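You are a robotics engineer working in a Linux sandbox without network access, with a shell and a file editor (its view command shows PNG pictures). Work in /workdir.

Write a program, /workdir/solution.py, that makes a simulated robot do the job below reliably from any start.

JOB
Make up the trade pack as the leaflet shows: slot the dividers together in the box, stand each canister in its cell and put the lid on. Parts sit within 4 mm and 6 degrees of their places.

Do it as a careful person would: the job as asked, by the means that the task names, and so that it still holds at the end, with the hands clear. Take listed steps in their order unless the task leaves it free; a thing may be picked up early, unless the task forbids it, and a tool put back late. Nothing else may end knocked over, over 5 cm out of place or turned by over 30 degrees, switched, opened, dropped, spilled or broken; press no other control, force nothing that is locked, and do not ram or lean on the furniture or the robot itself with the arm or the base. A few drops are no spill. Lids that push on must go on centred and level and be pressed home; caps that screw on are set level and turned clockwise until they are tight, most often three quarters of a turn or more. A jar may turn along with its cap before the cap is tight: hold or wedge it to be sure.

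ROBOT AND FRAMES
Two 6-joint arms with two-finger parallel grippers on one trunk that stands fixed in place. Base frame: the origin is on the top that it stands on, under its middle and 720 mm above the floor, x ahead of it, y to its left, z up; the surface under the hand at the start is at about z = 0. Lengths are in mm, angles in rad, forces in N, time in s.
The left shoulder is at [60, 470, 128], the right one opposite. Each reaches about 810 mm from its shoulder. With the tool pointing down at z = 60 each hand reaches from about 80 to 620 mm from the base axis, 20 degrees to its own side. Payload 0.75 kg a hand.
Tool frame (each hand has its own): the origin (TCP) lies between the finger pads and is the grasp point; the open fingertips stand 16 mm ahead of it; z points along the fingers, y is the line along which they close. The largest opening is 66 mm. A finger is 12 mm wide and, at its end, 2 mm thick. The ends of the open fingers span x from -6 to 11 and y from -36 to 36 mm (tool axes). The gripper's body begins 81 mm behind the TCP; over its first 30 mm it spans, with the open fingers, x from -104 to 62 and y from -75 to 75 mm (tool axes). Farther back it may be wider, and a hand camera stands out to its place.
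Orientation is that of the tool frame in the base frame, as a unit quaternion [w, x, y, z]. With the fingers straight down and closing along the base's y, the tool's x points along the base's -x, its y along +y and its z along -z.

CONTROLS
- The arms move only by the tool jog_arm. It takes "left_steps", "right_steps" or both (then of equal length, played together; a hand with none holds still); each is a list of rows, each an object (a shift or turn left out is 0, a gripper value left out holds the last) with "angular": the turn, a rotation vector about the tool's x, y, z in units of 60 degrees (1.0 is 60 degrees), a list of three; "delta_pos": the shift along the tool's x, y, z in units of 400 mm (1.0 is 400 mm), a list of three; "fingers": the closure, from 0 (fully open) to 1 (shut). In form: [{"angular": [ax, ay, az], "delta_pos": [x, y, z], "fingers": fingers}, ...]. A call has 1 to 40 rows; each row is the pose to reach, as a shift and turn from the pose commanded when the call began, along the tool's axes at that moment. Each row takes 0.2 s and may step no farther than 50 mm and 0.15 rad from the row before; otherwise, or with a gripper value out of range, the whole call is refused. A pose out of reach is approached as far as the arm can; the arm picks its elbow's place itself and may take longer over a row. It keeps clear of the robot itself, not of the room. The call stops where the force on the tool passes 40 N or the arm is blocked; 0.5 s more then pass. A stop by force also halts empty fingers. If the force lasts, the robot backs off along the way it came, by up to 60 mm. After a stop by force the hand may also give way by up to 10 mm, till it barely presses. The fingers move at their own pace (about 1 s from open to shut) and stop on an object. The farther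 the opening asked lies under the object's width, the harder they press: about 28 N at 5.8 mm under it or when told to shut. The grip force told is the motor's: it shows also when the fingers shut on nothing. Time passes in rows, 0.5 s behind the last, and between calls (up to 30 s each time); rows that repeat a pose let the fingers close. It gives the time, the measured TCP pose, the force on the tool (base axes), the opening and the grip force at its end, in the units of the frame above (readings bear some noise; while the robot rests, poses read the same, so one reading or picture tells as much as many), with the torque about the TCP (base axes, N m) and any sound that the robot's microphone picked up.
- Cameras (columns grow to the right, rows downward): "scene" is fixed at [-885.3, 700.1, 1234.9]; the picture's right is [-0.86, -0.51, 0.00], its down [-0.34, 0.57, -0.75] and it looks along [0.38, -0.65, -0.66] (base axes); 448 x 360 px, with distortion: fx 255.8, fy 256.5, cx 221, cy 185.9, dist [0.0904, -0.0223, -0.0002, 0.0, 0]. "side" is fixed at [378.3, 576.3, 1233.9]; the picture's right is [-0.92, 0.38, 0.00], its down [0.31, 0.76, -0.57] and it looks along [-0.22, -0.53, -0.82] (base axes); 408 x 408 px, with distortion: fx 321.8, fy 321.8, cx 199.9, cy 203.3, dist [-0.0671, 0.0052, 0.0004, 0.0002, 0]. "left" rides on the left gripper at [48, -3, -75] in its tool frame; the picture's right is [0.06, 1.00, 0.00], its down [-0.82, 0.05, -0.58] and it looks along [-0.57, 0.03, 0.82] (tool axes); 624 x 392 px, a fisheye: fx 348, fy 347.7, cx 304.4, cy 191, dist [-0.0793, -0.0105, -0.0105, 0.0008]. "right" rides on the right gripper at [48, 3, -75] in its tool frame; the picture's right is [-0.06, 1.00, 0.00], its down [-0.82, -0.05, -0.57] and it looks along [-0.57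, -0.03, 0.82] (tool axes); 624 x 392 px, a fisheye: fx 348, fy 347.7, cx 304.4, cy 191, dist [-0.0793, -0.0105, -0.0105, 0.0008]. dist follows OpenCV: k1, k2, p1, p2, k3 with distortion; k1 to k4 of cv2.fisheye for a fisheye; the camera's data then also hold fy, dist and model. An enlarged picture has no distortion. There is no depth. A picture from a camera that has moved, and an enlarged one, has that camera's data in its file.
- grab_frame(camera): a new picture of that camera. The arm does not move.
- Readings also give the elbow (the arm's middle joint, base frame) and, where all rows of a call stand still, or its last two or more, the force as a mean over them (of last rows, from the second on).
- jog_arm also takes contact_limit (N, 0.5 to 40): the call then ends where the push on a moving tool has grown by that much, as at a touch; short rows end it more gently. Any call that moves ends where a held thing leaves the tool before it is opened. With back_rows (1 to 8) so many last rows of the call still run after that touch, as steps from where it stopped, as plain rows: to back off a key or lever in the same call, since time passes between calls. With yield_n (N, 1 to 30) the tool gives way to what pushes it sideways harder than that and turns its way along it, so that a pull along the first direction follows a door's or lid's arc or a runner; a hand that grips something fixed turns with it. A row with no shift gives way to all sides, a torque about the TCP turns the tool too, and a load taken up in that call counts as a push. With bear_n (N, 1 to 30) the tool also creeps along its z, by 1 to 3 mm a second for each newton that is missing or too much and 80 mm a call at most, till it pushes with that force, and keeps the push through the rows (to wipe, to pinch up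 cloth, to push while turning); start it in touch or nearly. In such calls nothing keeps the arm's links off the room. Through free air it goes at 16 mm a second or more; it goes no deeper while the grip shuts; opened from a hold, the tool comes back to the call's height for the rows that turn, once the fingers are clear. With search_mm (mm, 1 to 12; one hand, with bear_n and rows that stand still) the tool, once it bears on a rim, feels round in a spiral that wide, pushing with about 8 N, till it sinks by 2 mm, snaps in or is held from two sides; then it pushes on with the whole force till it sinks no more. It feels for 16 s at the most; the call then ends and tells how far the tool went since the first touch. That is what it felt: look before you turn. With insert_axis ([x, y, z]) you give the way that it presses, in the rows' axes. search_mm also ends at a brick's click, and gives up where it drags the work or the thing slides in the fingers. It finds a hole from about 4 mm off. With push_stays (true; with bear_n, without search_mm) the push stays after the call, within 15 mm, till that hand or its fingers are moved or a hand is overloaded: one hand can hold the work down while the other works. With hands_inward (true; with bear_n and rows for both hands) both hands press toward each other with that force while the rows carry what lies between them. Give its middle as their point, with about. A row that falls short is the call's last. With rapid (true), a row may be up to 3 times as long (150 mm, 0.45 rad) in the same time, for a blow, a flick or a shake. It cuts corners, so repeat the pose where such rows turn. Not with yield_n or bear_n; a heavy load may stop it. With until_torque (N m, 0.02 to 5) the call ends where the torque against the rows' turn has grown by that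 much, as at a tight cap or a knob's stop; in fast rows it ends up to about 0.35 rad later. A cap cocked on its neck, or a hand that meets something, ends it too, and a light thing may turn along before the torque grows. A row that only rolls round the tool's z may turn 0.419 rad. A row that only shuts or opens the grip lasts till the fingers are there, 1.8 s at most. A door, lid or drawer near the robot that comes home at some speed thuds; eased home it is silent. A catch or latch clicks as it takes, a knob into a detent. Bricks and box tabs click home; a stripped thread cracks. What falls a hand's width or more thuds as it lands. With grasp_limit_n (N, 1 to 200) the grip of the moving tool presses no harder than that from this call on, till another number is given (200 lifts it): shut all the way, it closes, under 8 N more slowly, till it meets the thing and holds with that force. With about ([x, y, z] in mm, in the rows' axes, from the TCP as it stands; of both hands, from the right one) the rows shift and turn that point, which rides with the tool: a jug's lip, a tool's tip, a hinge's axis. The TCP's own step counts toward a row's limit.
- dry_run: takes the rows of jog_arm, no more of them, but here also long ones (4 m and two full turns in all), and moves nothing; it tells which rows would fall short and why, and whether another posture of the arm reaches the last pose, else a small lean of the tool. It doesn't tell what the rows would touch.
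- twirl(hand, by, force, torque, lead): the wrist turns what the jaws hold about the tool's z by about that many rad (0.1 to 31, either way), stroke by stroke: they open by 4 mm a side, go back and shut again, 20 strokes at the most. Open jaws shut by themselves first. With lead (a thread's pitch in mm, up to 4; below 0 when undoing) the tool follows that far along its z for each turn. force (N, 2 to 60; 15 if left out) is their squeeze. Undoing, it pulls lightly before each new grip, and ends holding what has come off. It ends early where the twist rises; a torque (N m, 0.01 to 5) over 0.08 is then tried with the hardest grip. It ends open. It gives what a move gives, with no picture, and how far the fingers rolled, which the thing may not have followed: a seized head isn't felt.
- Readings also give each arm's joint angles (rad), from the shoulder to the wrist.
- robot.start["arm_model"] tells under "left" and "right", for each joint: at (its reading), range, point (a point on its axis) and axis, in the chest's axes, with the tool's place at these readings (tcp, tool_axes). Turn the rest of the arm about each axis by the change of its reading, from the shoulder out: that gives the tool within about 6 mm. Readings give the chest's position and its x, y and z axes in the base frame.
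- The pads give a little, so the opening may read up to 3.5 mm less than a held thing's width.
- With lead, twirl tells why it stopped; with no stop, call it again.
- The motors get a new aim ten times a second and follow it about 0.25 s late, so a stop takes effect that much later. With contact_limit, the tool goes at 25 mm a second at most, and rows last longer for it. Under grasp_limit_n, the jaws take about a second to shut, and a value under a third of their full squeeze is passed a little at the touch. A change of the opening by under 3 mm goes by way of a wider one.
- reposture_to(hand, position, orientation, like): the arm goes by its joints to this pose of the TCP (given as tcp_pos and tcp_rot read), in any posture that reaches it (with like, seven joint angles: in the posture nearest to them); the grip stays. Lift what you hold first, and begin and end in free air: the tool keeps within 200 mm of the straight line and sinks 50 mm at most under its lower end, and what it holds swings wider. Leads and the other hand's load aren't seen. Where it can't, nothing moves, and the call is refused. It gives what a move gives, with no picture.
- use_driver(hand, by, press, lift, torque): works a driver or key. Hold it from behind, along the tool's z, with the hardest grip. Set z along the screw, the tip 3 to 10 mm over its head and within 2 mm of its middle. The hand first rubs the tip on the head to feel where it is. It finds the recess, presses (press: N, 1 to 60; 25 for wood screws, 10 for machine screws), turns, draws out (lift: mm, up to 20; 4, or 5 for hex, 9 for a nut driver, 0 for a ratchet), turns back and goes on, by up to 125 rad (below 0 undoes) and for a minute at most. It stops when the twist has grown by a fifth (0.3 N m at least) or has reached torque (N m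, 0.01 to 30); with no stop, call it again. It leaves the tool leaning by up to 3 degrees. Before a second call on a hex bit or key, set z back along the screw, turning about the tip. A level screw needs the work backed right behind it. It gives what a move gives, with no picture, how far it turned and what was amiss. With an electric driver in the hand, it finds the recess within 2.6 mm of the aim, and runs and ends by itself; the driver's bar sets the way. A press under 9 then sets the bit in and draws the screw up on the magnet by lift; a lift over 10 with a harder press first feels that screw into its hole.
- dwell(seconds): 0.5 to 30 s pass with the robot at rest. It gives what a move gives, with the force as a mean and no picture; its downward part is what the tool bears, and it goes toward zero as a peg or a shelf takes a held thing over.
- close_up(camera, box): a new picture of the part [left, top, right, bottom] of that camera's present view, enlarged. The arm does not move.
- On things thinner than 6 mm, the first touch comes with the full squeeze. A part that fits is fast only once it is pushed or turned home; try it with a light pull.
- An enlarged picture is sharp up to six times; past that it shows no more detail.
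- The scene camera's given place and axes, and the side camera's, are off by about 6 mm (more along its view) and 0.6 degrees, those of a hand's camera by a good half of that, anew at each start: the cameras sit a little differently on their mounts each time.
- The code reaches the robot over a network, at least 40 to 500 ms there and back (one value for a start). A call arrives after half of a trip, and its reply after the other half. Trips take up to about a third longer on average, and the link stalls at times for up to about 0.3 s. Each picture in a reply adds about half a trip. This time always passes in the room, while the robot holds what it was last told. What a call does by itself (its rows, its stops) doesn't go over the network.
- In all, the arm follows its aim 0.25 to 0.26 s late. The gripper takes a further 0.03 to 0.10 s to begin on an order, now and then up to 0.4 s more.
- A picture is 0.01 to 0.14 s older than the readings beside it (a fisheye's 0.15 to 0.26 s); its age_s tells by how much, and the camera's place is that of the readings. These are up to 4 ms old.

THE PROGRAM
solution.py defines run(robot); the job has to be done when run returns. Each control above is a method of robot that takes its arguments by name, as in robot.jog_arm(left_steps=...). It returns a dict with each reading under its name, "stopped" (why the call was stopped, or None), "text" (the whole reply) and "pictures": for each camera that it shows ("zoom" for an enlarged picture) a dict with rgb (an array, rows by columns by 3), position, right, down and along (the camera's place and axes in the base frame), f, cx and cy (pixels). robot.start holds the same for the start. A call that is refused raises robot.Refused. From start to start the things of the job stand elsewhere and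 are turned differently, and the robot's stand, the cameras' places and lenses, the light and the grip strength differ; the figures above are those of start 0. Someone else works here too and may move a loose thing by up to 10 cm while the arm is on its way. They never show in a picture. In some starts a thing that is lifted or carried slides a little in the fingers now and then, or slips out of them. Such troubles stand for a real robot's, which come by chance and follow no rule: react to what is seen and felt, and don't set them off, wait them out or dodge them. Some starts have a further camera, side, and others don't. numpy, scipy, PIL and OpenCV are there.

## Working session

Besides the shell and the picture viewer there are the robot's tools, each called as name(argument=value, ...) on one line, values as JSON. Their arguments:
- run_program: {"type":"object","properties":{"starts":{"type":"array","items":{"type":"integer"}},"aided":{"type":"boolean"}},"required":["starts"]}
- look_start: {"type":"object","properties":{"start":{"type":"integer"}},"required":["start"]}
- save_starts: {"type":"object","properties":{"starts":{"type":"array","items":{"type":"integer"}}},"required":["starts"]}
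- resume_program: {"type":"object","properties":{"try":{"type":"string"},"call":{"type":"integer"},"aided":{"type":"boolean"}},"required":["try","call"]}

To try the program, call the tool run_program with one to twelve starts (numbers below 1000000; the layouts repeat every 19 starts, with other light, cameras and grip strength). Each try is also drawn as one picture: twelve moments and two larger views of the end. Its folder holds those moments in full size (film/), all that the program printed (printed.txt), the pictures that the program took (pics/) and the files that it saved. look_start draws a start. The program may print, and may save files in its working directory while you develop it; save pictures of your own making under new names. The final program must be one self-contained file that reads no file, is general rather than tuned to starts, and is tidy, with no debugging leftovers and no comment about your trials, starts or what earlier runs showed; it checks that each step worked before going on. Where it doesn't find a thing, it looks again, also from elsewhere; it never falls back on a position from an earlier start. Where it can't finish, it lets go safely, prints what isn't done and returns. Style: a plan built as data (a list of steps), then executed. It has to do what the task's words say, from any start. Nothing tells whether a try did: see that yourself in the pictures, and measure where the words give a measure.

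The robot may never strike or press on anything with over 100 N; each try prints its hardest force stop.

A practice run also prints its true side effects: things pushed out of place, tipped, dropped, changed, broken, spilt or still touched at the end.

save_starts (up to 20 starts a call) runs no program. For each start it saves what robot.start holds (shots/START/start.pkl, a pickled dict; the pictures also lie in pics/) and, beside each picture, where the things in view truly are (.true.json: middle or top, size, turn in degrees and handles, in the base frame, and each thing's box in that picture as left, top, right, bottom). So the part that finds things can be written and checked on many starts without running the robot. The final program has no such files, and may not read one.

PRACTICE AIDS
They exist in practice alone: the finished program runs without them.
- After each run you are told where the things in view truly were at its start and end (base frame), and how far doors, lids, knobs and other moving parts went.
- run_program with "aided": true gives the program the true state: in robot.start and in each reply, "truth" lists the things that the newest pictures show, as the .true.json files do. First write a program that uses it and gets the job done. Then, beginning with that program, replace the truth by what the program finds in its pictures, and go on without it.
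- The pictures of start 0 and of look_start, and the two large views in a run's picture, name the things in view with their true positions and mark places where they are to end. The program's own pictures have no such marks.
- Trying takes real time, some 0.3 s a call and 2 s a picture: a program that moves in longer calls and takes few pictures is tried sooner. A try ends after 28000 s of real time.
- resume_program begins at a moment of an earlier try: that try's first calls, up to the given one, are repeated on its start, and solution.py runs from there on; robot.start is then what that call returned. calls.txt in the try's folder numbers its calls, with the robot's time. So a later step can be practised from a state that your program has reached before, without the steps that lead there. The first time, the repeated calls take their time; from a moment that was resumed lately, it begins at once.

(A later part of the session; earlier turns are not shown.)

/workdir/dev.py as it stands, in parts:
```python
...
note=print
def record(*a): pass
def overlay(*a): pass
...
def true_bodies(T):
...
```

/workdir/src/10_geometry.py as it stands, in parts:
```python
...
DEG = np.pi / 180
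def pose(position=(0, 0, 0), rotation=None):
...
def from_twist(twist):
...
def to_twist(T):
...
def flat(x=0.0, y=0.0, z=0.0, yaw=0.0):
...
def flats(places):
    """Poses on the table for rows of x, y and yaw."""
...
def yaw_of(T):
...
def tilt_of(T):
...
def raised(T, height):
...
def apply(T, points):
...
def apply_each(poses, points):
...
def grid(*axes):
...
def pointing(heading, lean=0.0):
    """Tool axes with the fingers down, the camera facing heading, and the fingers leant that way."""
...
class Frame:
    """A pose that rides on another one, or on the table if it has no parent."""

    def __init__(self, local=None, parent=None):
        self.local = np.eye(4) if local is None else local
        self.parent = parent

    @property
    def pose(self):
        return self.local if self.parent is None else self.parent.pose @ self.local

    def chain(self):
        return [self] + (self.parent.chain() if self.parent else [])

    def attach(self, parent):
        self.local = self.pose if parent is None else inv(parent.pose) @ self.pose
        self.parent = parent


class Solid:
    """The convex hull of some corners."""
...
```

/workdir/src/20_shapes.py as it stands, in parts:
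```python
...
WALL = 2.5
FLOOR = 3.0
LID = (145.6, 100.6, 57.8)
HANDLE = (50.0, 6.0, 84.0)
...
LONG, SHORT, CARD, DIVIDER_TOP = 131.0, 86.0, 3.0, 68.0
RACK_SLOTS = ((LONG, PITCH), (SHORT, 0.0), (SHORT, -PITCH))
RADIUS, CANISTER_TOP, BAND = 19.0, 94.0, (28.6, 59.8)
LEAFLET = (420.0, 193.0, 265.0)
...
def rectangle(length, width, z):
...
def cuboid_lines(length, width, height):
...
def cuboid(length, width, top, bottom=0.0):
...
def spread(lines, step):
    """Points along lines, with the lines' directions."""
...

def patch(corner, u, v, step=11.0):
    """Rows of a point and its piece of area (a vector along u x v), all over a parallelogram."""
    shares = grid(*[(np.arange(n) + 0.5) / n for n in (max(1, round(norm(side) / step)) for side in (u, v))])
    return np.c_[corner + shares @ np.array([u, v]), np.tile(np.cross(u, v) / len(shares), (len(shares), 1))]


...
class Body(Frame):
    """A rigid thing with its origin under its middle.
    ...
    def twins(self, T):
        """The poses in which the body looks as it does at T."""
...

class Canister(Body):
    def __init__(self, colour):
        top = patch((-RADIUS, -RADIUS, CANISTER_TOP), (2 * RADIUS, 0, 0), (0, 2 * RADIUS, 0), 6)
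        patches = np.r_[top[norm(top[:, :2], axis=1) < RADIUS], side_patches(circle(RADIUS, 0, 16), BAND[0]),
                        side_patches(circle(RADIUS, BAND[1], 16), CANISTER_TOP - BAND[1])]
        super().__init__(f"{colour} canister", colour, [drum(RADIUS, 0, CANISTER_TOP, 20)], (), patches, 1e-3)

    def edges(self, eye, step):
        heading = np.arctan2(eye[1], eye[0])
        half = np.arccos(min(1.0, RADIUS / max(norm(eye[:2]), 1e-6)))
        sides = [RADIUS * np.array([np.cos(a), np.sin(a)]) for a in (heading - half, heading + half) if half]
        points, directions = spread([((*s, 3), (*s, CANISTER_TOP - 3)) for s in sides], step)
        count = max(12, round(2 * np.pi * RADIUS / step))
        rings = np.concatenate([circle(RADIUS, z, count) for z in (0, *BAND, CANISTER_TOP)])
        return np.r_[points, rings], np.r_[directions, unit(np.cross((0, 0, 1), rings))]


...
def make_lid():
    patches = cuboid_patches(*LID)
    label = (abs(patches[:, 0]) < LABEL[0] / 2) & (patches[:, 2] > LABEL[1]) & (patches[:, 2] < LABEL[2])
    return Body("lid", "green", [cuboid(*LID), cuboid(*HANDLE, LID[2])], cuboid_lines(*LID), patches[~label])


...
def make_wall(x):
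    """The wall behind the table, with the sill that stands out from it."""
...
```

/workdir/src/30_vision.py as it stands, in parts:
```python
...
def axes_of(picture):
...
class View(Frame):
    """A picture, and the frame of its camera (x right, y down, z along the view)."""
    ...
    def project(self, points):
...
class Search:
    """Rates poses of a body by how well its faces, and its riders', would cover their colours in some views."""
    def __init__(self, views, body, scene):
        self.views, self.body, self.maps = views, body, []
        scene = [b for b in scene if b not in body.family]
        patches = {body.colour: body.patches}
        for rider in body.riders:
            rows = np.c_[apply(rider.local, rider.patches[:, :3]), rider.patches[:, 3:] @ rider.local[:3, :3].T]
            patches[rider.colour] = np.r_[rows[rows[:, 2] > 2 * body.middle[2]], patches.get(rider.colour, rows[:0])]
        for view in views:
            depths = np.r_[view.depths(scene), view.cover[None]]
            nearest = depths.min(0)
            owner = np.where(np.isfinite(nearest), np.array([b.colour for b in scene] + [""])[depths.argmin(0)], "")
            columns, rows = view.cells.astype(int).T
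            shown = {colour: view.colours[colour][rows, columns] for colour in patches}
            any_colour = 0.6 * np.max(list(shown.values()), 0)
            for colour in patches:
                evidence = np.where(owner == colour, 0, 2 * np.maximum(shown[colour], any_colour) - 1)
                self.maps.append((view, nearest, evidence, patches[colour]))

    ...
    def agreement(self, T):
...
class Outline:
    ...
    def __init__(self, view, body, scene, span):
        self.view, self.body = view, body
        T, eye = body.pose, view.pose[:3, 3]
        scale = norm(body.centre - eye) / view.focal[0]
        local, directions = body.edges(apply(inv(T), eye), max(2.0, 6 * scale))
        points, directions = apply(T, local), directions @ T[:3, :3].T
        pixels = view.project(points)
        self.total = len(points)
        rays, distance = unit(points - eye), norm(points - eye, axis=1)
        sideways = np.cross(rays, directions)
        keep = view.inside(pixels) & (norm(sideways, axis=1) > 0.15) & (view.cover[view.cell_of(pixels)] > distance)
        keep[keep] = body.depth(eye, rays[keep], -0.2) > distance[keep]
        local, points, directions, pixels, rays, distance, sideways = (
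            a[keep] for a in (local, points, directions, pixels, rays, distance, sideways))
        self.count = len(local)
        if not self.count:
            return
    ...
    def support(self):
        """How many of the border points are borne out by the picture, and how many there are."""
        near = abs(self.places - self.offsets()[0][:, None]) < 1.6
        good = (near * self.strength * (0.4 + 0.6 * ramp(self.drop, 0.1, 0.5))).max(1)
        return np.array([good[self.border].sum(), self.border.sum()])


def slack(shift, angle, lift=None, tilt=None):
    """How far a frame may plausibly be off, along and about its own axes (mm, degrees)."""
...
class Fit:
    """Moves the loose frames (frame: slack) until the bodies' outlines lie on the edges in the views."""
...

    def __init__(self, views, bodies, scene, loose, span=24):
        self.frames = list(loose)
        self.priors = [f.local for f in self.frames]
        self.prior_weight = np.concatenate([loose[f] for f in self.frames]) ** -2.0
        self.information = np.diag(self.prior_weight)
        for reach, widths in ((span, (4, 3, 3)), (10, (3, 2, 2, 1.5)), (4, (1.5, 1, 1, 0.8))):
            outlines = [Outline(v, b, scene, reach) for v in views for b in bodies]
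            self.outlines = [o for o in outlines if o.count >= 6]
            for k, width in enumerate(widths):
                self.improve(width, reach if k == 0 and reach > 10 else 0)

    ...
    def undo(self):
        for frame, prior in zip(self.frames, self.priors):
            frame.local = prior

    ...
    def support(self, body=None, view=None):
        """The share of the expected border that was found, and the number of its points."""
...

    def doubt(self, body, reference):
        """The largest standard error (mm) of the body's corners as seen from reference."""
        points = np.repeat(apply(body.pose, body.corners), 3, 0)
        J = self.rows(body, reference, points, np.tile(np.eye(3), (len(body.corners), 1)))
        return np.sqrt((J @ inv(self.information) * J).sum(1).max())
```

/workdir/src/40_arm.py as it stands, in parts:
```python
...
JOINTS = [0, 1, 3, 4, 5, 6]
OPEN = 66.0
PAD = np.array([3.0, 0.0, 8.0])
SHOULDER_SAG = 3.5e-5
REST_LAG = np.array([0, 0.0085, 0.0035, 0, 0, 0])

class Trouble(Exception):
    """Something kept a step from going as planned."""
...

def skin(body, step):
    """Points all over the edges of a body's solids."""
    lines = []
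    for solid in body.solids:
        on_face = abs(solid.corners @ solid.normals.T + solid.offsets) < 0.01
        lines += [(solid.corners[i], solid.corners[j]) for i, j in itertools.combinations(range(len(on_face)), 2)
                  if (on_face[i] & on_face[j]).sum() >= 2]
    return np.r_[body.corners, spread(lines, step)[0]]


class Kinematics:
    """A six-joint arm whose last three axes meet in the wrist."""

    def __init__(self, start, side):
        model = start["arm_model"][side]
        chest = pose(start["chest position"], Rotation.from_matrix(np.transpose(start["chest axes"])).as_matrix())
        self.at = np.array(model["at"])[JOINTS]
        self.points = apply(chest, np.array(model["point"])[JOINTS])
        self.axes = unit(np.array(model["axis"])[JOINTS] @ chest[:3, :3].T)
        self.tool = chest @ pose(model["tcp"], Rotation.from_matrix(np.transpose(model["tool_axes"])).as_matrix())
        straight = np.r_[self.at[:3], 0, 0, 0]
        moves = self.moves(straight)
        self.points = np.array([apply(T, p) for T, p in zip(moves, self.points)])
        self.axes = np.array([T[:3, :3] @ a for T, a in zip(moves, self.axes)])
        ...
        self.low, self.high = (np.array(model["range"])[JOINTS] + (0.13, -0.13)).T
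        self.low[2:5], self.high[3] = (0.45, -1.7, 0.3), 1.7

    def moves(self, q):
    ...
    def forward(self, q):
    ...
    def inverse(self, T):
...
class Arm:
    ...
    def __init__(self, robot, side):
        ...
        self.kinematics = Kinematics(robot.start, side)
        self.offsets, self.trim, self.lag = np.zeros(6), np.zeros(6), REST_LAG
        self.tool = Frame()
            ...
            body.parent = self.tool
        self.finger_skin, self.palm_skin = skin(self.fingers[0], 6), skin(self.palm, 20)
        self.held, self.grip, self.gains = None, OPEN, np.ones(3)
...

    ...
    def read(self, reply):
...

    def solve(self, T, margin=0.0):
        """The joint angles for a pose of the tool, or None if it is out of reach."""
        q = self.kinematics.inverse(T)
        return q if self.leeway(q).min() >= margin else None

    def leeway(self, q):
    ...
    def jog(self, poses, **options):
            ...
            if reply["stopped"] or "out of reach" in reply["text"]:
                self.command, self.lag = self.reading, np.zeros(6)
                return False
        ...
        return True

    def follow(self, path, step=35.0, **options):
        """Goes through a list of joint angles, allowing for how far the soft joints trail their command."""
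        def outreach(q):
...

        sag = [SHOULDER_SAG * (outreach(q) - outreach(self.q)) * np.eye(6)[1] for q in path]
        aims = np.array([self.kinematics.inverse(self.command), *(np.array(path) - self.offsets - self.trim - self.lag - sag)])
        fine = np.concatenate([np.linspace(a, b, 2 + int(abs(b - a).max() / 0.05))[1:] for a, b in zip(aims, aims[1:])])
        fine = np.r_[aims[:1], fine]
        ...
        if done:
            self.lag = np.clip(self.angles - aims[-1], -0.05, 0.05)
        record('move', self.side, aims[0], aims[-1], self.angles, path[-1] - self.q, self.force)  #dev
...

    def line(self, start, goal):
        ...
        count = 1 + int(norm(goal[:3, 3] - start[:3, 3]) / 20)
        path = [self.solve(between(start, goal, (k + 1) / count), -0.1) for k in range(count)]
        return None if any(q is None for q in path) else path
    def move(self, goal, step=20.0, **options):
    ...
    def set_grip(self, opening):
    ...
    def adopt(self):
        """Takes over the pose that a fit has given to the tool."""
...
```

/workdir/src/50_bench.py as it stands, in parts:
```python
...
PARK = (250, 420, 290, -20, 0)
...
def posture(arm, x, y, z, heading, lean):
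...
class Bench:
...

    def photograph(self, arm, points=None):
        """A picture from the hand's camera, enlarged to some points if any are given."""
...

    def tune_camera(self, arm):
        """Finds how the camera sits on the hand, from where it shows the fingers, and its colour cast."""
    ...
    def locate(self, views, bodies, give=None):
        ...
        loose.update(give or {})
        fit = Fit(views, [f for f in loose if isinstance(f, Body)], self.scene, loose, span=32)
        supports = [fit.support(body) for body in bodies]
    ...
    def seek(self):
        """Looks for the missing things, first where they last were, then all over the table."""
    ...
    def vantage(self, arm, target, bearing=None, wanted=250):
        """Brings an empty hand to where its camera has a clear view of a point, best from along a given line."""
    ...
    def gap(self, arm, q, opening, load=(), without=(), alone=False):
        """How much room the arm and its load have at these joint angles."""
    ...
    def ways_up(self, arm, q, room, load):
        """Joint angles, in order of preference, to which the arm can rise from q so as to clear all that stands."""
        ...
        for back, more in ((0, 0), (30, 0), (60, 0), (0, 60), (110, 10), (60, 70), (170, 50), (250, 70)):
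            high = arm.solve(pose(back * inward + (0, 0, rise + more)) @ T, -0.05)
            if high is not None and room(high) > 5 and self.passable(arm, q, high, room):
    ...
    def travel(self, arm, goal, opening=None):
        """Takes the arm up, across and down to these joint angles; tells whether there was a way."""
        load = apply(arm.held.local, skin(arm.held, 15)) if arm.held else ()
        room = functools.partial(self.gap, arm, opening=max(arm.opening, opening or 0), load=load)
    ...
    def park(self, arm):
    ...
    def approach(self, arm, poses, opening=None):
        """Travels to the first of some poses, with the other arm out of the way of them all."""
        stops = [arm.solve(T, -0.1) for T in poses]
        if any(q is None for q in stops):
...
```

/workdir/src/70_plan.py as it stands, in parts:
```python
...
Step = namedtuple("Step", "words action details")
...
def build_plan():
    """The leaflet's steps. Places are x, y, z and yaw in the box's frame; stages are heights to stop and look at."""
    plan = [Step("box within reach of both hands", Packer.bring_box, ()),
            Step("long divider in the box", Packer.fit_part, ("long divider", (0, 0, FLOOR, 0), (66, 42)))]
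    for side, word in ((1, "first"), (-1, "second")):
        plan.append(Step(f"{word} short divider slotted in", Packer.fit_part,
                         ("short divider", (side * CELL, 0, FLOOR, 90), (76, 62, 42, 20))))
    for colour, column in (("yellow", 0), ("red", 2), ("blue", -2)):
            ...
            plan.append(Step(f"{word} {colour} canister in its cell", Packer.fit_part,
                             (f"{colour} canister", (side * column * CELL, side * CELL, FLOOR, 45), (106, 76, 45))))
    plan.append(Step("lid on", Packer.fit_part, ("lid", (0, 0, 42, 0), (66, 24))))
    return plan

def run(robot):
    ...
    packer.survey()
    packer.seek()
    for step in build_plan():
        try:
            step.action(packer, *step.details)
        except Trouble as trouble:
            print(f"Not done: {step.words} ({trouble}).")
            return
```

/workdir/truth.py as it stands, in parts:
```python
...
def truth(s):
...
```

```bash
cd /workdir && python3 - <<'E'
p='src/20_shapes.py';s=open(p).read()
s=s.replace("FLOOR = 3.0","FLOOR = 4.0").replace("(28.6, 59.8)","(29.2, 60.2)").replace("for z in (0, *BAND, CANISTER_TOP)","for z in (1.0, *BAND, CANISTER_TOP)")
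s=s.replace('''    return Body("lid", "green", [cuboid(*LID), cuboid(*HANDLE, LID[2])], cuboid_lines(*LID), patches[~label])''','''    handle = Solid(np.r_[rectangle(*HANDLE[:2], LID[2]), rectangle(HANDLE[0] - 12, *HANDLE[1:])])
    return Body("lid", "green", [cuboid(*LID), handle], cuboid_lines(*LID), patches[~label])''')
open(p,'w').write(s)

p='src/10_geometry.py';s=open(p).read()
s=s.replace('''    """A pose that rides on another one, or on the table if it has no parent."""''','''    """A pose that rides on another one, or on the table if it has no parent. If it has a home, it stays near that."""''')
s=s.replace("        self.parent = parent\n\n    @property","        self.parent, self.home = parent, None\n\n    @property")
s=s.replace("inv(parent.pose) @ self.pose\n        self.parent = parent","inv(parent.pose) @ self.pose\n        self.parent, self.home = parent, None")
open(p,'w').write(s)

p='src/30_vision.py';s=open(p).read()
s=s.replace('''    def __init__(self, views, bodies, scene, loose, span=24):
        self.frames = list(loose)
        self.priors = [f.local for f in self.frames]
''','''    def __init__(self, views, bodies, scene, loose, span=24, extras=()):
        self.frames = list(loose)
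        self.before = [f.local for f in self.frames]
        self.priors = [f.local if f.home is None else f.home for f in self.frames]
''').replace("for v in views for b in bodies]\n            self.outlines","for v in views for b in (bodies if reach == span else [*bodies, *extras])]\n            self.outlines")
s=s.replace('''        for frame, prior in zip(self.frames, self.priors):
            frame.local = prior''','''        for frame, before in zip(self.frames, self.before):
            frame.local = before''')
s=s.replace("        scale = norm(body.centre - eye) / view.focal[0]\n","        self.scale = norm(body.centre - eye) / view.focal[0]\n").replace("6 * scale","6 * self.scale").replace("        self.total = len(points)\n","")
s=s.replace("[:, None]) < 1.6","[:, None]) < max(1.6, 0.6 / self.scale)")
a=s.index("    def doubt");s=s[:a].rstrip()+"\n"
open(p,'w').write(s)

p='src/40_arm.py';s=open(p).read()
s=s.replace("REST_LAG = np.array([0, 0.0085, 0.0035, 0, 0, 0])","REST_LAG = np.array([0, 8.5, 3.5, 0, 0, 0]) / 1000\nFRICTION_LAG = np.array([1.6, 12.0, 6.5, 2.0, 3.0, 2.0]) / 1000")
s=s.replace("self.offsets, self.trim, self.lag = np.zeros(6), np.zeros(6), REST_LAG","self.offsets, self.trim, self.drag, self.lag = np.zeros(6), np.zeros(6), np.zeros(6), REST_LAG")
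s=s.replace("self.command, self.lag = self.reading, np.zeros(6)","self.command = self.reading")
a=s.index("        sag = [SHOULDER");b=s.index("        fine = np.concatenate")
s=s[:a]+'''        aims, before = [self.kinematics.inverse(self.command)], self.q
        for q in path:
            self.drag = np.clip(self.drag + (q - before) / (0.001 + 0.15 * FRICTION_LAG), -1, 1)
            allowance = FRICTION_LAG * self.drag - self.offsets - self.trim
            if len(aims) == 1:
                aims.append(before + allowance - self.lag)
            self.lag = self.lag + SHOULDER_SAG * (outreach(q) - outreach(before)) * np.eye(6)[1]
            aims.append(q + allowance - self.lag)
            before = q
'''+s[b:]
s=s.replace("            self.lag = np.clip(self.angles - aims[-1], -0.05, 0.05)","            self.lag = np.clip(self.lag + 0.65 * np.clip(self.q - path[-1], -0.012, 0.012), -0.05, 0.05)")
s=s.replace('allowing for how far the soft joints trail their command','allowing for how the joints sag, and drag behind their command')
s=s.replace("(k + 1) / count), -0.1)","(k + 1) / count), -0.25)").replace("self.leeway(q).min() >= margin else","(self.leeway(q) >= np.maximum(margin, -self.reserve)).all() else")
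s=s.replace("        self.low[2:5], self.high[3] = (0.45, -1.7, 0.3), 1.7\n","        self.low[2:5], self.high[3] = (0.45, -1.7, 0.3), 1.7\n")
s=s.replace("    def solve(self, T, margin=0.0):\n        \"\"\"The joint angles for a pose of the tool, or None if it is out of reach.\"\"\"","    def solve(self, T, stretch=0.0):\n        \"\"\"The joint angles for a pose of the tool, or None if that takes more than this share of the joints' reserve.\"\"\"")
s=s.replace("np.maximum(margin, -self.reserve)","-stretch * RESERVE").replace("(k + 1) / count), -0.25)","(k + 1) / count), 1.0)")
s=s.replace("SHOULDER_SAG =","RESERVE = np.array([0.12, 0.12, 0.27, 0.12, 0.12, 0.12])\nSHOULDER_SAG =",1)
open(p,'w').write(s)

p='src/50_bench.py';s=open(p).read()
s=s.replace("@ T, -0.05)","@ T, 0.5)").replace("arm.solve(T, -0.1)","arm.solve(T, 1.0)")
a=s.index("    def photograph");b=s.index("    def tune_camera")
s=s[:a]+'''    def photograph(self, arm):
        return self.robot.grab_frame(camera=arm.side)["pictures"][arm.side]

    def look(self, arm, points=None):
        """A view from the hand's camera, enlarged to some points if any are given."""
        if points is None:
            picture, swivel = self.photograph(arm), np.eye(3)
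        else:
            finder = View(arm.lens, None, arm.camera)
            low = (finder.size - finder.size.min()) // 2
            pixels = np.clip(finder.project(points), low, finder.size - low)
            side = int(np.clip(np.ptp(pixels, axis=0).max() + 30, 120, finder.size.min()))
            corner = np.clip((pixels.min(0) + pixels.max(0) - side) // 2, low, finder.size - low - side).astype(int)
            picture = self.robot.close_up(camera=arm.side, box=np.r_[corner, corner + side].tolist())["pictures"]["zoom"]
            swivel = arm.mount[:3, :3].T @ arm.reading[:3, :3].T @ axes_of(picture)
        in_the_way = [b for a in self.arms for b in a.bodies if b is not arm.palm]
        view = View(picture, pose(rotation=swivel), arm.camera, arm.gains, in_the_way)
        view.arm, view.joints = arm, arm.angles
        return view

'''+s[b:]
a=s.index("        fit = Fit(views, [f for f in loose");b=s.index("        for view in views:\n            view.arm.adopt()")
s=s[:a]+'''        extras = [f for f in loose if isinstance(f, Body) and f not in bodies]
        fit = Fit(views, bodies, self.scene, loose, 32, extras)
        ratings = [(*fit.support(b), Search(views, b, self.scene).agreement(b.pose)) for b in bodies]
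        note("locate", *[f"{b.name} {s:.2f}/{n}/{a:.2f} {to_twist(inv(fit.before[fit.frames.index(b)]) @ b.local)[:3].round(1)}" for b, (s, n, a) in zip(bodies, ratings)], "tools", *[to_twist(inv(p) @ f.local)[:3].round(1) for p, f in zip(fit.before[:len(views)], fit.frames)])  #dev
        overlay(fit, views)  #dev
        if any(support < 0.5 or count < 10 or agreement < 0.3 for support, count, agreement in ratings):
            fit.undo()
            return False
'''+s[b:]
open(p,'w').write(s)
E
cat > src/60_packer.py <<'E'


# ---------------------------------------------------------------- handling the things

Grip = namedtuple("Grip", "points width opening lift")
Handling = namedtuple("Handling", "arm grasp start goal")

GRIPS = {
    "box": Grip([(0, 45, 45), (0, -45, 45)], WALL, 24, 15),
    "long divider": Grip([(0, 0, 54)], CARD, 24, 28),
    "short divider": Grip([(-22, 0, 54), (22, 0, 54)], CARD, 24, 28),
    "lid": Grip([(0, 0, 71)], HANDLE[1], 30, 15),
    **{f"{colour} canister": Grip([(0, 0, 86)], 2 * RADIUS, 60, 15) for colour in ("red", "blue", "yellow")},
}
EASY = [(0, 0.0), (10, 0.0), (20, 0.0)]
ANY = EASY + [(30, 0.0), (20, 0.5), (30, 0.5), (40, 0.5)]
HOVER = 50.0
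SPARE_SPOTS = grid(np.arange(120, 481, 30), np.arange(-420, 421, 30))


def backed(T, distance):
    """The tool's pose, drawn back along its fingers."""
    return T @ pose((0, 0, -distance))


class Packer(Bench):
    """Picks things up, sets them down and fits them into the box."""

    # Choosing

    def best_of(self, arm, part, grasp, places, opening, rise, least, stretch):
        """The one of a part's poses at which the arm handles it with most ease, or None."""
        options = []
        for place in places:
            T = place @ grasp
            stops = [arm.solve(stop, stretch) for stop in (T, backed(T, HOVER), raised(T, rise))]
            if all(q is not None for q in stops):
                room = min(self.gap(arm, q, opening, without=[part], alone=True) for q in stops)
                if room >= least:
                    strain = abs(stops[0][3]) + 0.3 * stops[0][5] ** 2
                    options.append((strain - min(room, 15) / 4, place, stops[2]))
        load = apply(inv(grasp), part.skin)
        room = functools.partial(self.gap, arm, opening=GRIPS[part.name].width, load=load, without=[part], alone=True)
        for _, place, lifted in sorted(options, key=lambda option: option[0]):
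            if any(True for _ in self.ways_up(arm, lifted, room, load)):
                return place
        return None

    def handling(self, part, goals, rise, efforts=ANY):
        """An arm and a grasp that serve both where the part stands and at one of the goals, or None.

        Efforts are pairs of how far the fingers lean (degrees) and how much of the joints' reserve may be used.
        """
        grip = GRIPS[part.name]
        arms = sorted(self.arms, key=lambda a: norm(a.kinematics.shoulder - part.centre))
        for (lean, stretch), point, arm in itertools.product(efforts, grip.points, arms):
            R = pointing(0, lean * DEG)
            grasp = pose(point - R @ PAD, R)
            start = self.best_of(arm, part, grasp, part.twins(part.pose), grip.opening, grip.lift, 4.0, stretch)
            goal = None if start is None else self.best_of(arm, part, grasp, goals, grip.width, rise, -1.0, stretch)
            if goal is not None:
                return Handling(arm, grasp, start, goal)
        return None

    def free_places(self, body, spots, yaws, room, without=()):
        """Poses on the table at which a body would have some room all round."""
        poses = flats(np.array([(*spot, yaw) for spot in spots for yaw in yaws]))
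        for other in self.scene + [arm.foot for arm in self.arms]:
            if other not in (*body.family, *without):
                poses = poses[body.gaps(poses, other) > room]
        return poses

    def overreach(self, T):
        """How far a pose lies beyond the easy reach of each hand."""
        return np.array([max(0.0, norm((T[:3, 3] - arm.kinematics.shoulder)[:2]) - 505) for arm in self.arms])

    # Single motions

    def pick_up(self, part, how):
        arm, grip = how.arm, GRIPS[part.name]
        note("== pick", part.name, arm.side, part.centre, "lean", 180 - tilt_of(how.grasp) / DEG, yaw_of(how.start) / DEG, yaw_of(how.goal) / DEG)  #dev
        part.local = part.local @ inv(part.pose) @ how.start
        self.approach(arm, [backed(part.pose @ how.grasp, d) for d in (HOVER, 0)], OPEN)
        for distance in (28, 0, None):
            view = self.look(arm)
            if not self.locate([view], [part]):
                self.missing.append(part.carrier)
                self.review(view)
                raise Trouble("it is not where it was")
            if distance == 28:
                self.review(view)
            off = (inv(part.pose @ how.grasp) @ arm.tool.pose)[:3, 3]
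            arm.grip = grip.opening
            if norm(off / (2, 1, 3)) > 1 and not arm.move(backed(part.pose @ how.grasp, distance or 0), 8):
                raise Trouble("the fingers met something")
        note("grasp error", to_twist(inv(part.pose @ how.grasp) @ arm.tool.pose) / (1, 1, 1, DEG, DEG, DEG))  #dev
        arm.set_grip(0.0)
        note("gripped", arm.opening)  #dev
        if not max(0.8, grip.width - 4.5) < arm.opening < grip.width + 2.5:
            raise Trouble("the fingers did not close on it")
        lifted = raised(part.pose, grip.lift)
        part.attach(arm.tool)
        part.local = pose((0, -apply(part.local @ how.grasp, PAD)[1], 0)) @ part.local
        arm.held = part
        if not self.carry(arm, lifted):
            raise Trouble("it did not come up")

    def carry(self, arm, goal, step=10.0, **options):
        """Moves the held part straight to a pose."""
        return arm.move(goal @ inv(arm.held.local), step, **options)

    def let_go(self, arm, carrier=None):
        part, arm.held = arm.held, None
        part.attach(carrier)
        arm.set_grip(GRIPS[part.name].width + 7)
        arm.move(backed(arm.tool.pose, HOVER), 12)

    def set_down(self, arm, place):
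        part = arm.held
        self.approach(arm, [raised(place, h) @ inv(part.local) for h in (20, 0)])
        self.carry(arm, raised(place, -2), 6)
        self.let_go(arm)
        part.local = flat(*part.pose[:2, 3], 0, yaw_of(part.pose))
        arm.set_grip(OPEN)
        if not self.locate([self.look(arm)], [part]):
            self.missing.append(part)
            raise Trouble("it does not stand where it was set down")

    def measure(self, arm, part, seat, give=None):
        """The part's pose in the frame of its seat in the box, as both hands' cameras show it."""
        points = np.concatenate([apply(b.pose, b.corners) for b in (self.box, part)])
        if not self.locate([self.look(self.other(arm), points), self.look(arm)], [self.box, part], give):
            raise Trouble("it, or the box, does not show where it should")
        miss = inv(self.box.pose @ seat) @ part.pose
        note("  miss", to_twist(miss) / (1, 1, 1, DEG, DEG, DEG), "F", arm.force, "w", arm.opening)  #dev
        record("measure", part.name, part.pose, self.box.pose, seat, arm.side)  #dev
        return to_twist(miss)

    def lower(self, arm, seat, stages):
        """Lowers the held part onto its seat, lining it up at each stage; tells whether it got all the way down."""
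        part = arm.held
        miss = self.measure(arm, part, seat)
        for height, play in stages:
            for attempt in range(4):
                off = norm(miss[:2]) + abs(miss[5]) * part.reach * (part.period > 1) / 2
                if abs(miss[2] - height) < 7 and off < play + 0.15 * attempt and norm(miss[3:5]) < 2 * DEG:
                    break
                self.carry(arm, raised(self.box.pose @ seat, height), 8, contact_limit=25)
                miss = self.measure(arm, part, seat)
                if miss[2] > height + 8:
                    return False
        for press in (3, 6):
            self.carry(arm, raised(self.box.pose @ seat, -press), 8, contact_limit=25)
            if self.measure(arm, part, seat)[2] < 1.5:
                return True
        return False

    def insert(self, arm, seat, stages):
        part = arm.held
        self.approach(arm, [raised(self.box.pose @ seat, h) @ inv(part.local) for h in (stages[0][0], 0)])
        bearing = yaw_of(part.pose) + (np.pi / 4 if part is self.lid else np.pi / 2)
        if not self.vantage(self.other(arm), apply(self.box.pose, (*seat[:2, 3] / 2, 70)), bearing):
            raise Trouble("the other hand gets no view of the box")
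        for _ in range(3):
            if self.lower(arm, seat, stages):
                break
            note("JAM")  #dev
            self.carry(arm, raised(self.box.pose @ seat, stages[0][0]))
        else:
            raise Trouble("it does not go in")
        self.let_go(arm, self.box)
        miss = self.measure(arm, part, seat, {part: slack(2, 2)})
        if norm(apply(from_twist(miss), part.middle) - part.middle) > 3.5 or norm(miss[3:5]) > 5 * DEG:
            raise Trouble("it does not sit in its place")
        part.home = seat

    # Steps

    def shift(self, part, serves):
        """Moves a part to the nearest free place on the table that serves; tells whether there was one."""
        before = part.local
        places = self.free_places(part, SPARE_SPOTS, np.arange(0, part.period, 30 * DEG), 32)
        costs = [norm((T - before)[:3, 3]) + 5 * self.overreach(T).min() for T in places]
        for place in places[np.argsort(costs)[:400]]:
            part.local = place
            good, part.local = serves(), before
            how = good and self.handling(part, part.twins(place), 20)
            if how:
                self.pick_up(part, how)
                self.set_down(how.arm, how.goal)
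                return True
        return False

    def bring_box(self):
        """Moves the empty box, and first what stands in the way, if it is too far from either hand."""
        box, now = self.box, self.box.pose
        loose = [b for b in self.things if b in (*self.canisters, self.lid)]
        spots = grid(np.arange(150, 321, 20), np.arange(-80, 81, 20))
        places = self.free_places(box, spots, yaw_of(now) + np.arange(-80, 81, 20) * DEG, 20, loose)
        in_the_way = np.transpose([box.gaps(places, b) < 18 for b in loose])
        costs = [self.overreach(T).sum() + 40 + 45 * count + 0.1 * norm((T - now)[:3, 3]) + 8 * abs(yaw_of(inv(now) @ T))
                 for T, count in zip(places, in_the_way.sum(1))]
        for k in np.argsort(costs):
            if costs[k] >= self.overreach(now).sum():
                return
            blockers = list(itertools.compress(loose, in_the_way[k]))
            note("box to", places[k][:2, 3], yaw_of(places[k]) / DEG, costs[k], self.overreach(now), len(blockers))  #dev
            if all(self.shift(b, lambda b=b: box.gaps(places[[k]], b)[0] > 32) for b in blockers):
                how = self.handling(box, box.twins(places[k]), 20)
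                if how:
                    self.pick_up(box, how)
                    self.set_down(how.arm, how.goal)
                    return

    def fit_part(self, name, place, stages):
        seat = flat(*place[:3], place[3] * DEG)
        seats = [seat @ flat(yaw=yaw) for yaw in np.arange(0, 360, 90 if "canister" in name else 180) * DEG]
        parts = [p for p in self.things if p.name == name and p.home is None]
        parts.sort(key=lambda p: norm(p.centre - self.box.centre))

        def way_in(part, efforts=EASY):
            return self.handling(part, [self.box.pose @ s for s in seats], stages[0][0], efforts)

        for efforts, shift in ((EASY, False), (EASY, True), (ANY, False)):
            for part in parts:
                if shift and not (part.parent is None and self.shift(part, functools.partial(way_in, part))):
                    continue
                how = way_in(part, efforts)
                if how:
                    seat = inv(self.box.pose) @ how.goal
                    self.pick_up(part, how)
                    self.insert(how.arm, seat, stages)
                    return
        raise Trouble("no hand can take it to its place")

    def stand_clear(self):
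        for arm in self.arms + self.arms[:1]:
            self.park(arm)
E
python3 - <<'E'
p='/workdir/src/40_arm.py';s=open(p).read()
a=s.index("def skin(");b=s.index("class Kinematics");s=s[:a]+s[b:]
s=s.replace("skin(self.fingers[0], 6), skin(self.palm, 20)","skin(self.fingers[0].solids, 6), self.palm.skin")
open(p,'w').write(s)
p='/workdir/src/20_shapes.py';s=open(p).read()
s=s.replace("def patch(",'''def skin(solids, step):
    """Points all over the edges of some solids."""
    lines = []
    for solid in solids:
        on_face = abs(solid.corners @ solid.normals.T + solid.offsets) < 0.02
        lines += [(solid.corners[i], solid.corners[j]) for i, j in itertools.combinations(range(len(on_face)), 2)
                  if (on_face[i] & on_face[j]).sum() >= 2]
    points = np.concatenate([s.corners for s in solids] + [spread(lines, step)[0]])
    return points[np.unique(np.round(points / (step / 2)), axis=0, return_index=True)[1]]


def patch(''',1)
s=s.replace('''    @property
    def family''','''    @functools.cached_property
    def skin(self):
        return skin(self.solids, 16)

    @property
    def family''')
s=s.replace('''

class Canister''','''
    def gaps(self, poses, other):
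        """How far the body would be from another in each of some poses."""
        hull = Solid(self.corners)
        inward = hull.distance(apply_each(inv(poses) @ other.pose, other.corners)).min(1, initial=np.inf)
        return np.minimum(other.distance(apply_each(poses, self.skin)).min(1, initial=np.inf), inward)


class Canister''')
open(p,'w').write(s)
p='/workdir/src/50_bench.py';s=open(p).read()
s=s.replace("skin(arm.held, 15)","arm.held.skin")
open(p,'w').write(s)
p='/workdir/src/70_plan.py';s=open(p).read()
s=s.replace("(66, 42)","((76, 3), (61, 1), (40, 3))").replace("(76, 62, 42, 20)","((80, 2.5), (61, 1), (40, 3), (18, 4))").replace("(106, 76, 45)","((108, 3), (75, 1), (50, 4))").replace("(66, 24)","((70, 2.5), (24, 1))")
s=s.replace("    return plan","    plan.append(Step(\"hands clear\", Packer.stand_clear, ()))\n    return plan")
s=s.replace('''    packer.seek()
    for step in build_plan():
        try:
            step.action(packer, *step.details)
        except Trouble as trouble:
            print(f"Not done: {step.words} ({trouble}).")
            return''','''    for step in build_plan():
        for _ in range(3):
            try:
                packer.seek()
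                step.action(packer, *step.details)
                break
            except Trouble as trouble:
                print(f"{step.words}: {trouble}.")
                note("TROUBLE", trouble)  #dev
                if any(arm.held for arm in packer.arms):
                    for arm in packer.arms: packer.look(arm)
                    return
        else:
            return''')
open(p,'w').write(s)
E
cat > fake.py <<'E'
# offline planner test: perfect robot, no vision. usage: fake.py seeds... (seed<19: true layout, else random)
from dev import *
import dev
class Fake:
    class Refused(Exception): pass
    def __init__(s,st):
        s.start=st;s.K={h:Kinematics(st,h) for h in ('left','right')};s.rows=0;s.calls=0;s.r=dict(st);s.P=None
        s.C={h:s.K[h].forward(np.array(st[h+'_joint angles'])[JOINTS]-REST_LAG) for h in s.K}
    def jog_arm(s,**kw):
        h='left' if 'left_steps' in kw else 'right';prev=np.eye(4);s.calls+=1
        for row in kw[h+'_steps']:
            T=from_twist(np.r_[np.array(row['delta_pos'])*400,np.array(row['angular'])*60*DEG]);d=to_twist(inv(prev)@T);prev=T;s.rows+=1
            assert norm(d[:3])<=50 and norm(d[3:])<=.15,d
        s.C[h]=s.C[h]@T;a=[a for a in s.P.arms if a.side==h][0];q=s.K[h].inverse(s.C[h])+a.lag-FRICTION_LAG*a.drag;T=s.K[h].forward(q);x=Rotation.from_matrix(T[:3,:3]).as_quat()
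        w=66*(1-row['fingers'])
        if w<1: w=GRIPS[(a.held or min([b for b in s.P.things if b.name!='rack'],key=lambda b:b.distance(apply(T,PAD)))).name].width
        s.r.update({h+'_tcp_pos':T[:3,3],h+'_tcp_rot':x[[3,0,1,2]],h+'_joint angles':np.insert(q,2,0),h+'_grip_width':w,'stopped':None,'text':''});return s.r
    def dwell(s,**kw): return s.r
class Blind(Packer):
    def look(s,*a): return None
    def locate(s,*a,**k): return True
    def review(s,*a): pass
def layout(seed,P):
    rng=np.random.default_rng(seed);TB=true_bodies(truth(seed%19));put=lambda b,T:setattr(b,'local',T)
    lf=[b for b in TB if b.name=='leaflet'];P.leaflet.local=lf[0].local if lf else flat(*{2:(530,-45),3:(555,7)}[seed%19],0,-92*DEG)
    P.fixtures=[P.mast,P.leaflet,make_wall(apply(P.leaflet.pose,P.leaflet.corners)[:,0].max())];P.missing=[]
    for b in [P.box,P.rack,P.lid,*P.canisters]:
        t=next(t for t in TB if t.name==b.name);TB.remove(t);b.local=t.local
    if seed>=19:
        for b in [P.box,P.rack,P.lid,*P.canisters]*2:
            for _ in range(30):
                T=flat(*(b.pose[:2,3]+rng.normal(0,30,2)),0,yaw_of(b.pose)+rng.normal(0,.15 if b is P.rack else 1))
                d=[norm((T[:3,3]-a.kinematics.shoulder)[:2]) for a in P.arms]
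                if min(d)<(595 if b not in (P.box,P.rack) else 550 if b is P.box else 470) and min(d)>150 and T[0,3]>-40 and all(b.gaps(T[None],o)[0]>25 for o in P.scene+[a.foot for a in P.arms] if o not in b.family): b.local=T;break
if __name__=='__main__':
  for seed in map(int,sys.argv[1:]):
    R=Fake(start(seed%19));P=R.P=Blind(R);layout(seed,P);N=[];dev.note=lambda *a:N.append(a);t=time.time()
    for a in P.arms: a.follow([posture(a,*PARK)])
    res='ok'
    for st in build_plan():
        if st.action in (getattr(Packer,'survey'),): continue
        try: st.action(P,*st.details)
        except Trouble as e: res=f'FAIL {st.words}: {e}';break
    print(seed,res,f'{time.time()-t:.0f}s rows {R.rows} box',P.box.pose[:2,3].round(),round(yaw_of(P.box.pose)/DEG),' '.join(f'{n[1][:2]}{n[2][0].upper()}{round(n[5]) or ""}' for n in N if n[0]=='== pick'),flush=True)
E
export OMP_NUM_THREADS=1 OPENBLAS_NUM_THREADS=1; timeout 500 python3 fake.py $(seq 0 9) > /tmp/a 2>&1 & timeout 500 python3 fake.py $(seq 10 18) > /tmp/b 2>&1; wait; cat /tmp/a /tmp/b
```

```text
0 ok 18s rows 1454 box [150.  20.] -87 boL loL shL shL yeR yeR reR reR10 blR10 blR10 liL
1 FAIL lid on: no hand can take it to its place 59s rows 1317 box [150.  20.] 31 boR loL shL shL yeL yeR reL reR blR blR
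2 FAIL second blue canister in its cell: no hand can take it to its place 193s rows 1131 box [170. -20.] 101 boR loL shL shL yeR yeR reR reR blR
3 ok 14s rows 1277 box [212. -27.] 94 loL shL shL yeR yeR reR reR blR blR liR
4 FAIL long divider in the box: it does not sit in its place 1s rows 136 box [282.  26.] -107 loL
5 FAIL first yellow canister in its cell: it does not sit in its place 5s rows 533 box [218.  18.] -77 loL shL shL yeR
6 FAIL long divider in the box: it does not sit in its place 2s rows 214 box [210.  -0.] -79 boL loL
7 FAIL second blue canister in its cell: no hand can take it to its place 92s rows 1070 box [173.  36.] 89 loL shL shL yeR yeR reL reR blR
8 FAIL long divider in the box: it does not sit in its place 1s rows 214 box [150.  80.] 2 boL loL
9 FAIL first yellow canister in its cell: it does not sit in its place 4s rows 638 box [230.   0.] -22 boL loL shL shL yeR
10 ok 19s rows 1321 box [292. -18.] 27 loL shL shL yeL yeR reR10 reR blR blR liR
11 ok 16s rows 1435 box [250.   0.] -9 boL loL shL shL yeR yeR reL reR blL blR liR
12 ok 19s rows 1300 box [264.  18.] 164 loL shL shL yeR yeR10 reR reR10 blR blR10 liR
13 ok 21s rows 1501 box [250.  -0.] -8 blL boL loL shL shL yeL yeR reR10 reR blR blR liR
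14 FAIL lid on: no hand can take it to its place 47s rows 1226 box [149. -40.] 114 boR loL shL shL yeR yeR reR reR blR blR
15 ok 20s rows 1427 box [170.  19.] 21 boL loL shL shL yeR yeR reL reR blR blL liR
16 ok 16s rows 1494 box [210.   0.] 31 boL loL shL shL yeR yeR reR10 reL10 blR blR liR
17 ok 14s rows 1410 box [230.   0.] -60 boL loL shL shL yeR yeR reR reR blL blR liR
18 ok 13s rows 1297 box [278.  -9.] 19 loL shL shL yeL yeL10 reR10 reR blR blR liR
```

```bash
cd /workdir && ls && wc -l src/* *.py
```

```text
an1.py
an2.py
an3.py
an4.pkl
an4.py
an5.py
an6.py
an7.py
an8.py
build.py
crops.pkl
dev.py
fake.py
kin.py
mont.py
pics
probe.py
probe2.py
runs
shots
sim.py
solution.py
src
start0
t1.py
t10.py
t11.py
t12.py
t2.py
t3.py
t4.py
t5.py
t6.py
t7.py
t8.py
t9.py
truth.py
v
wrap.py
   151 src/10_geometry.py
   200 src/20_shapes.py
   307 src/30_vision.py
   221 src/40_arm.py
   120 src/45_survey.py
   229 src/50_bench.py
   238 src/60_packer.py
    42 src/70_plan.py
    17 an1.py
    12 an2.py
    25 an3.py
    21 an4.py
    23 an5.py
    23 an6.py
    75 an7.py
    28 an8.py
     7 build.py
    81 dev.py
    44 fake.py
    52 kin.py
    15 mont.py
    12 probe.py
    20 probe2.py
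    14 sim.py
  1492 solution.py
    15 t1.py
    11 t10.py
    24 t11.py
    28 t12.py
    10 t2.py
    22 t3.py
    11 t4.py
    16 t5.py
     6 t6.py
    10 t7.py
    25 t8.py
     5 t9.py
     8 truth.py
    36 wrap.py
  3696 total
```

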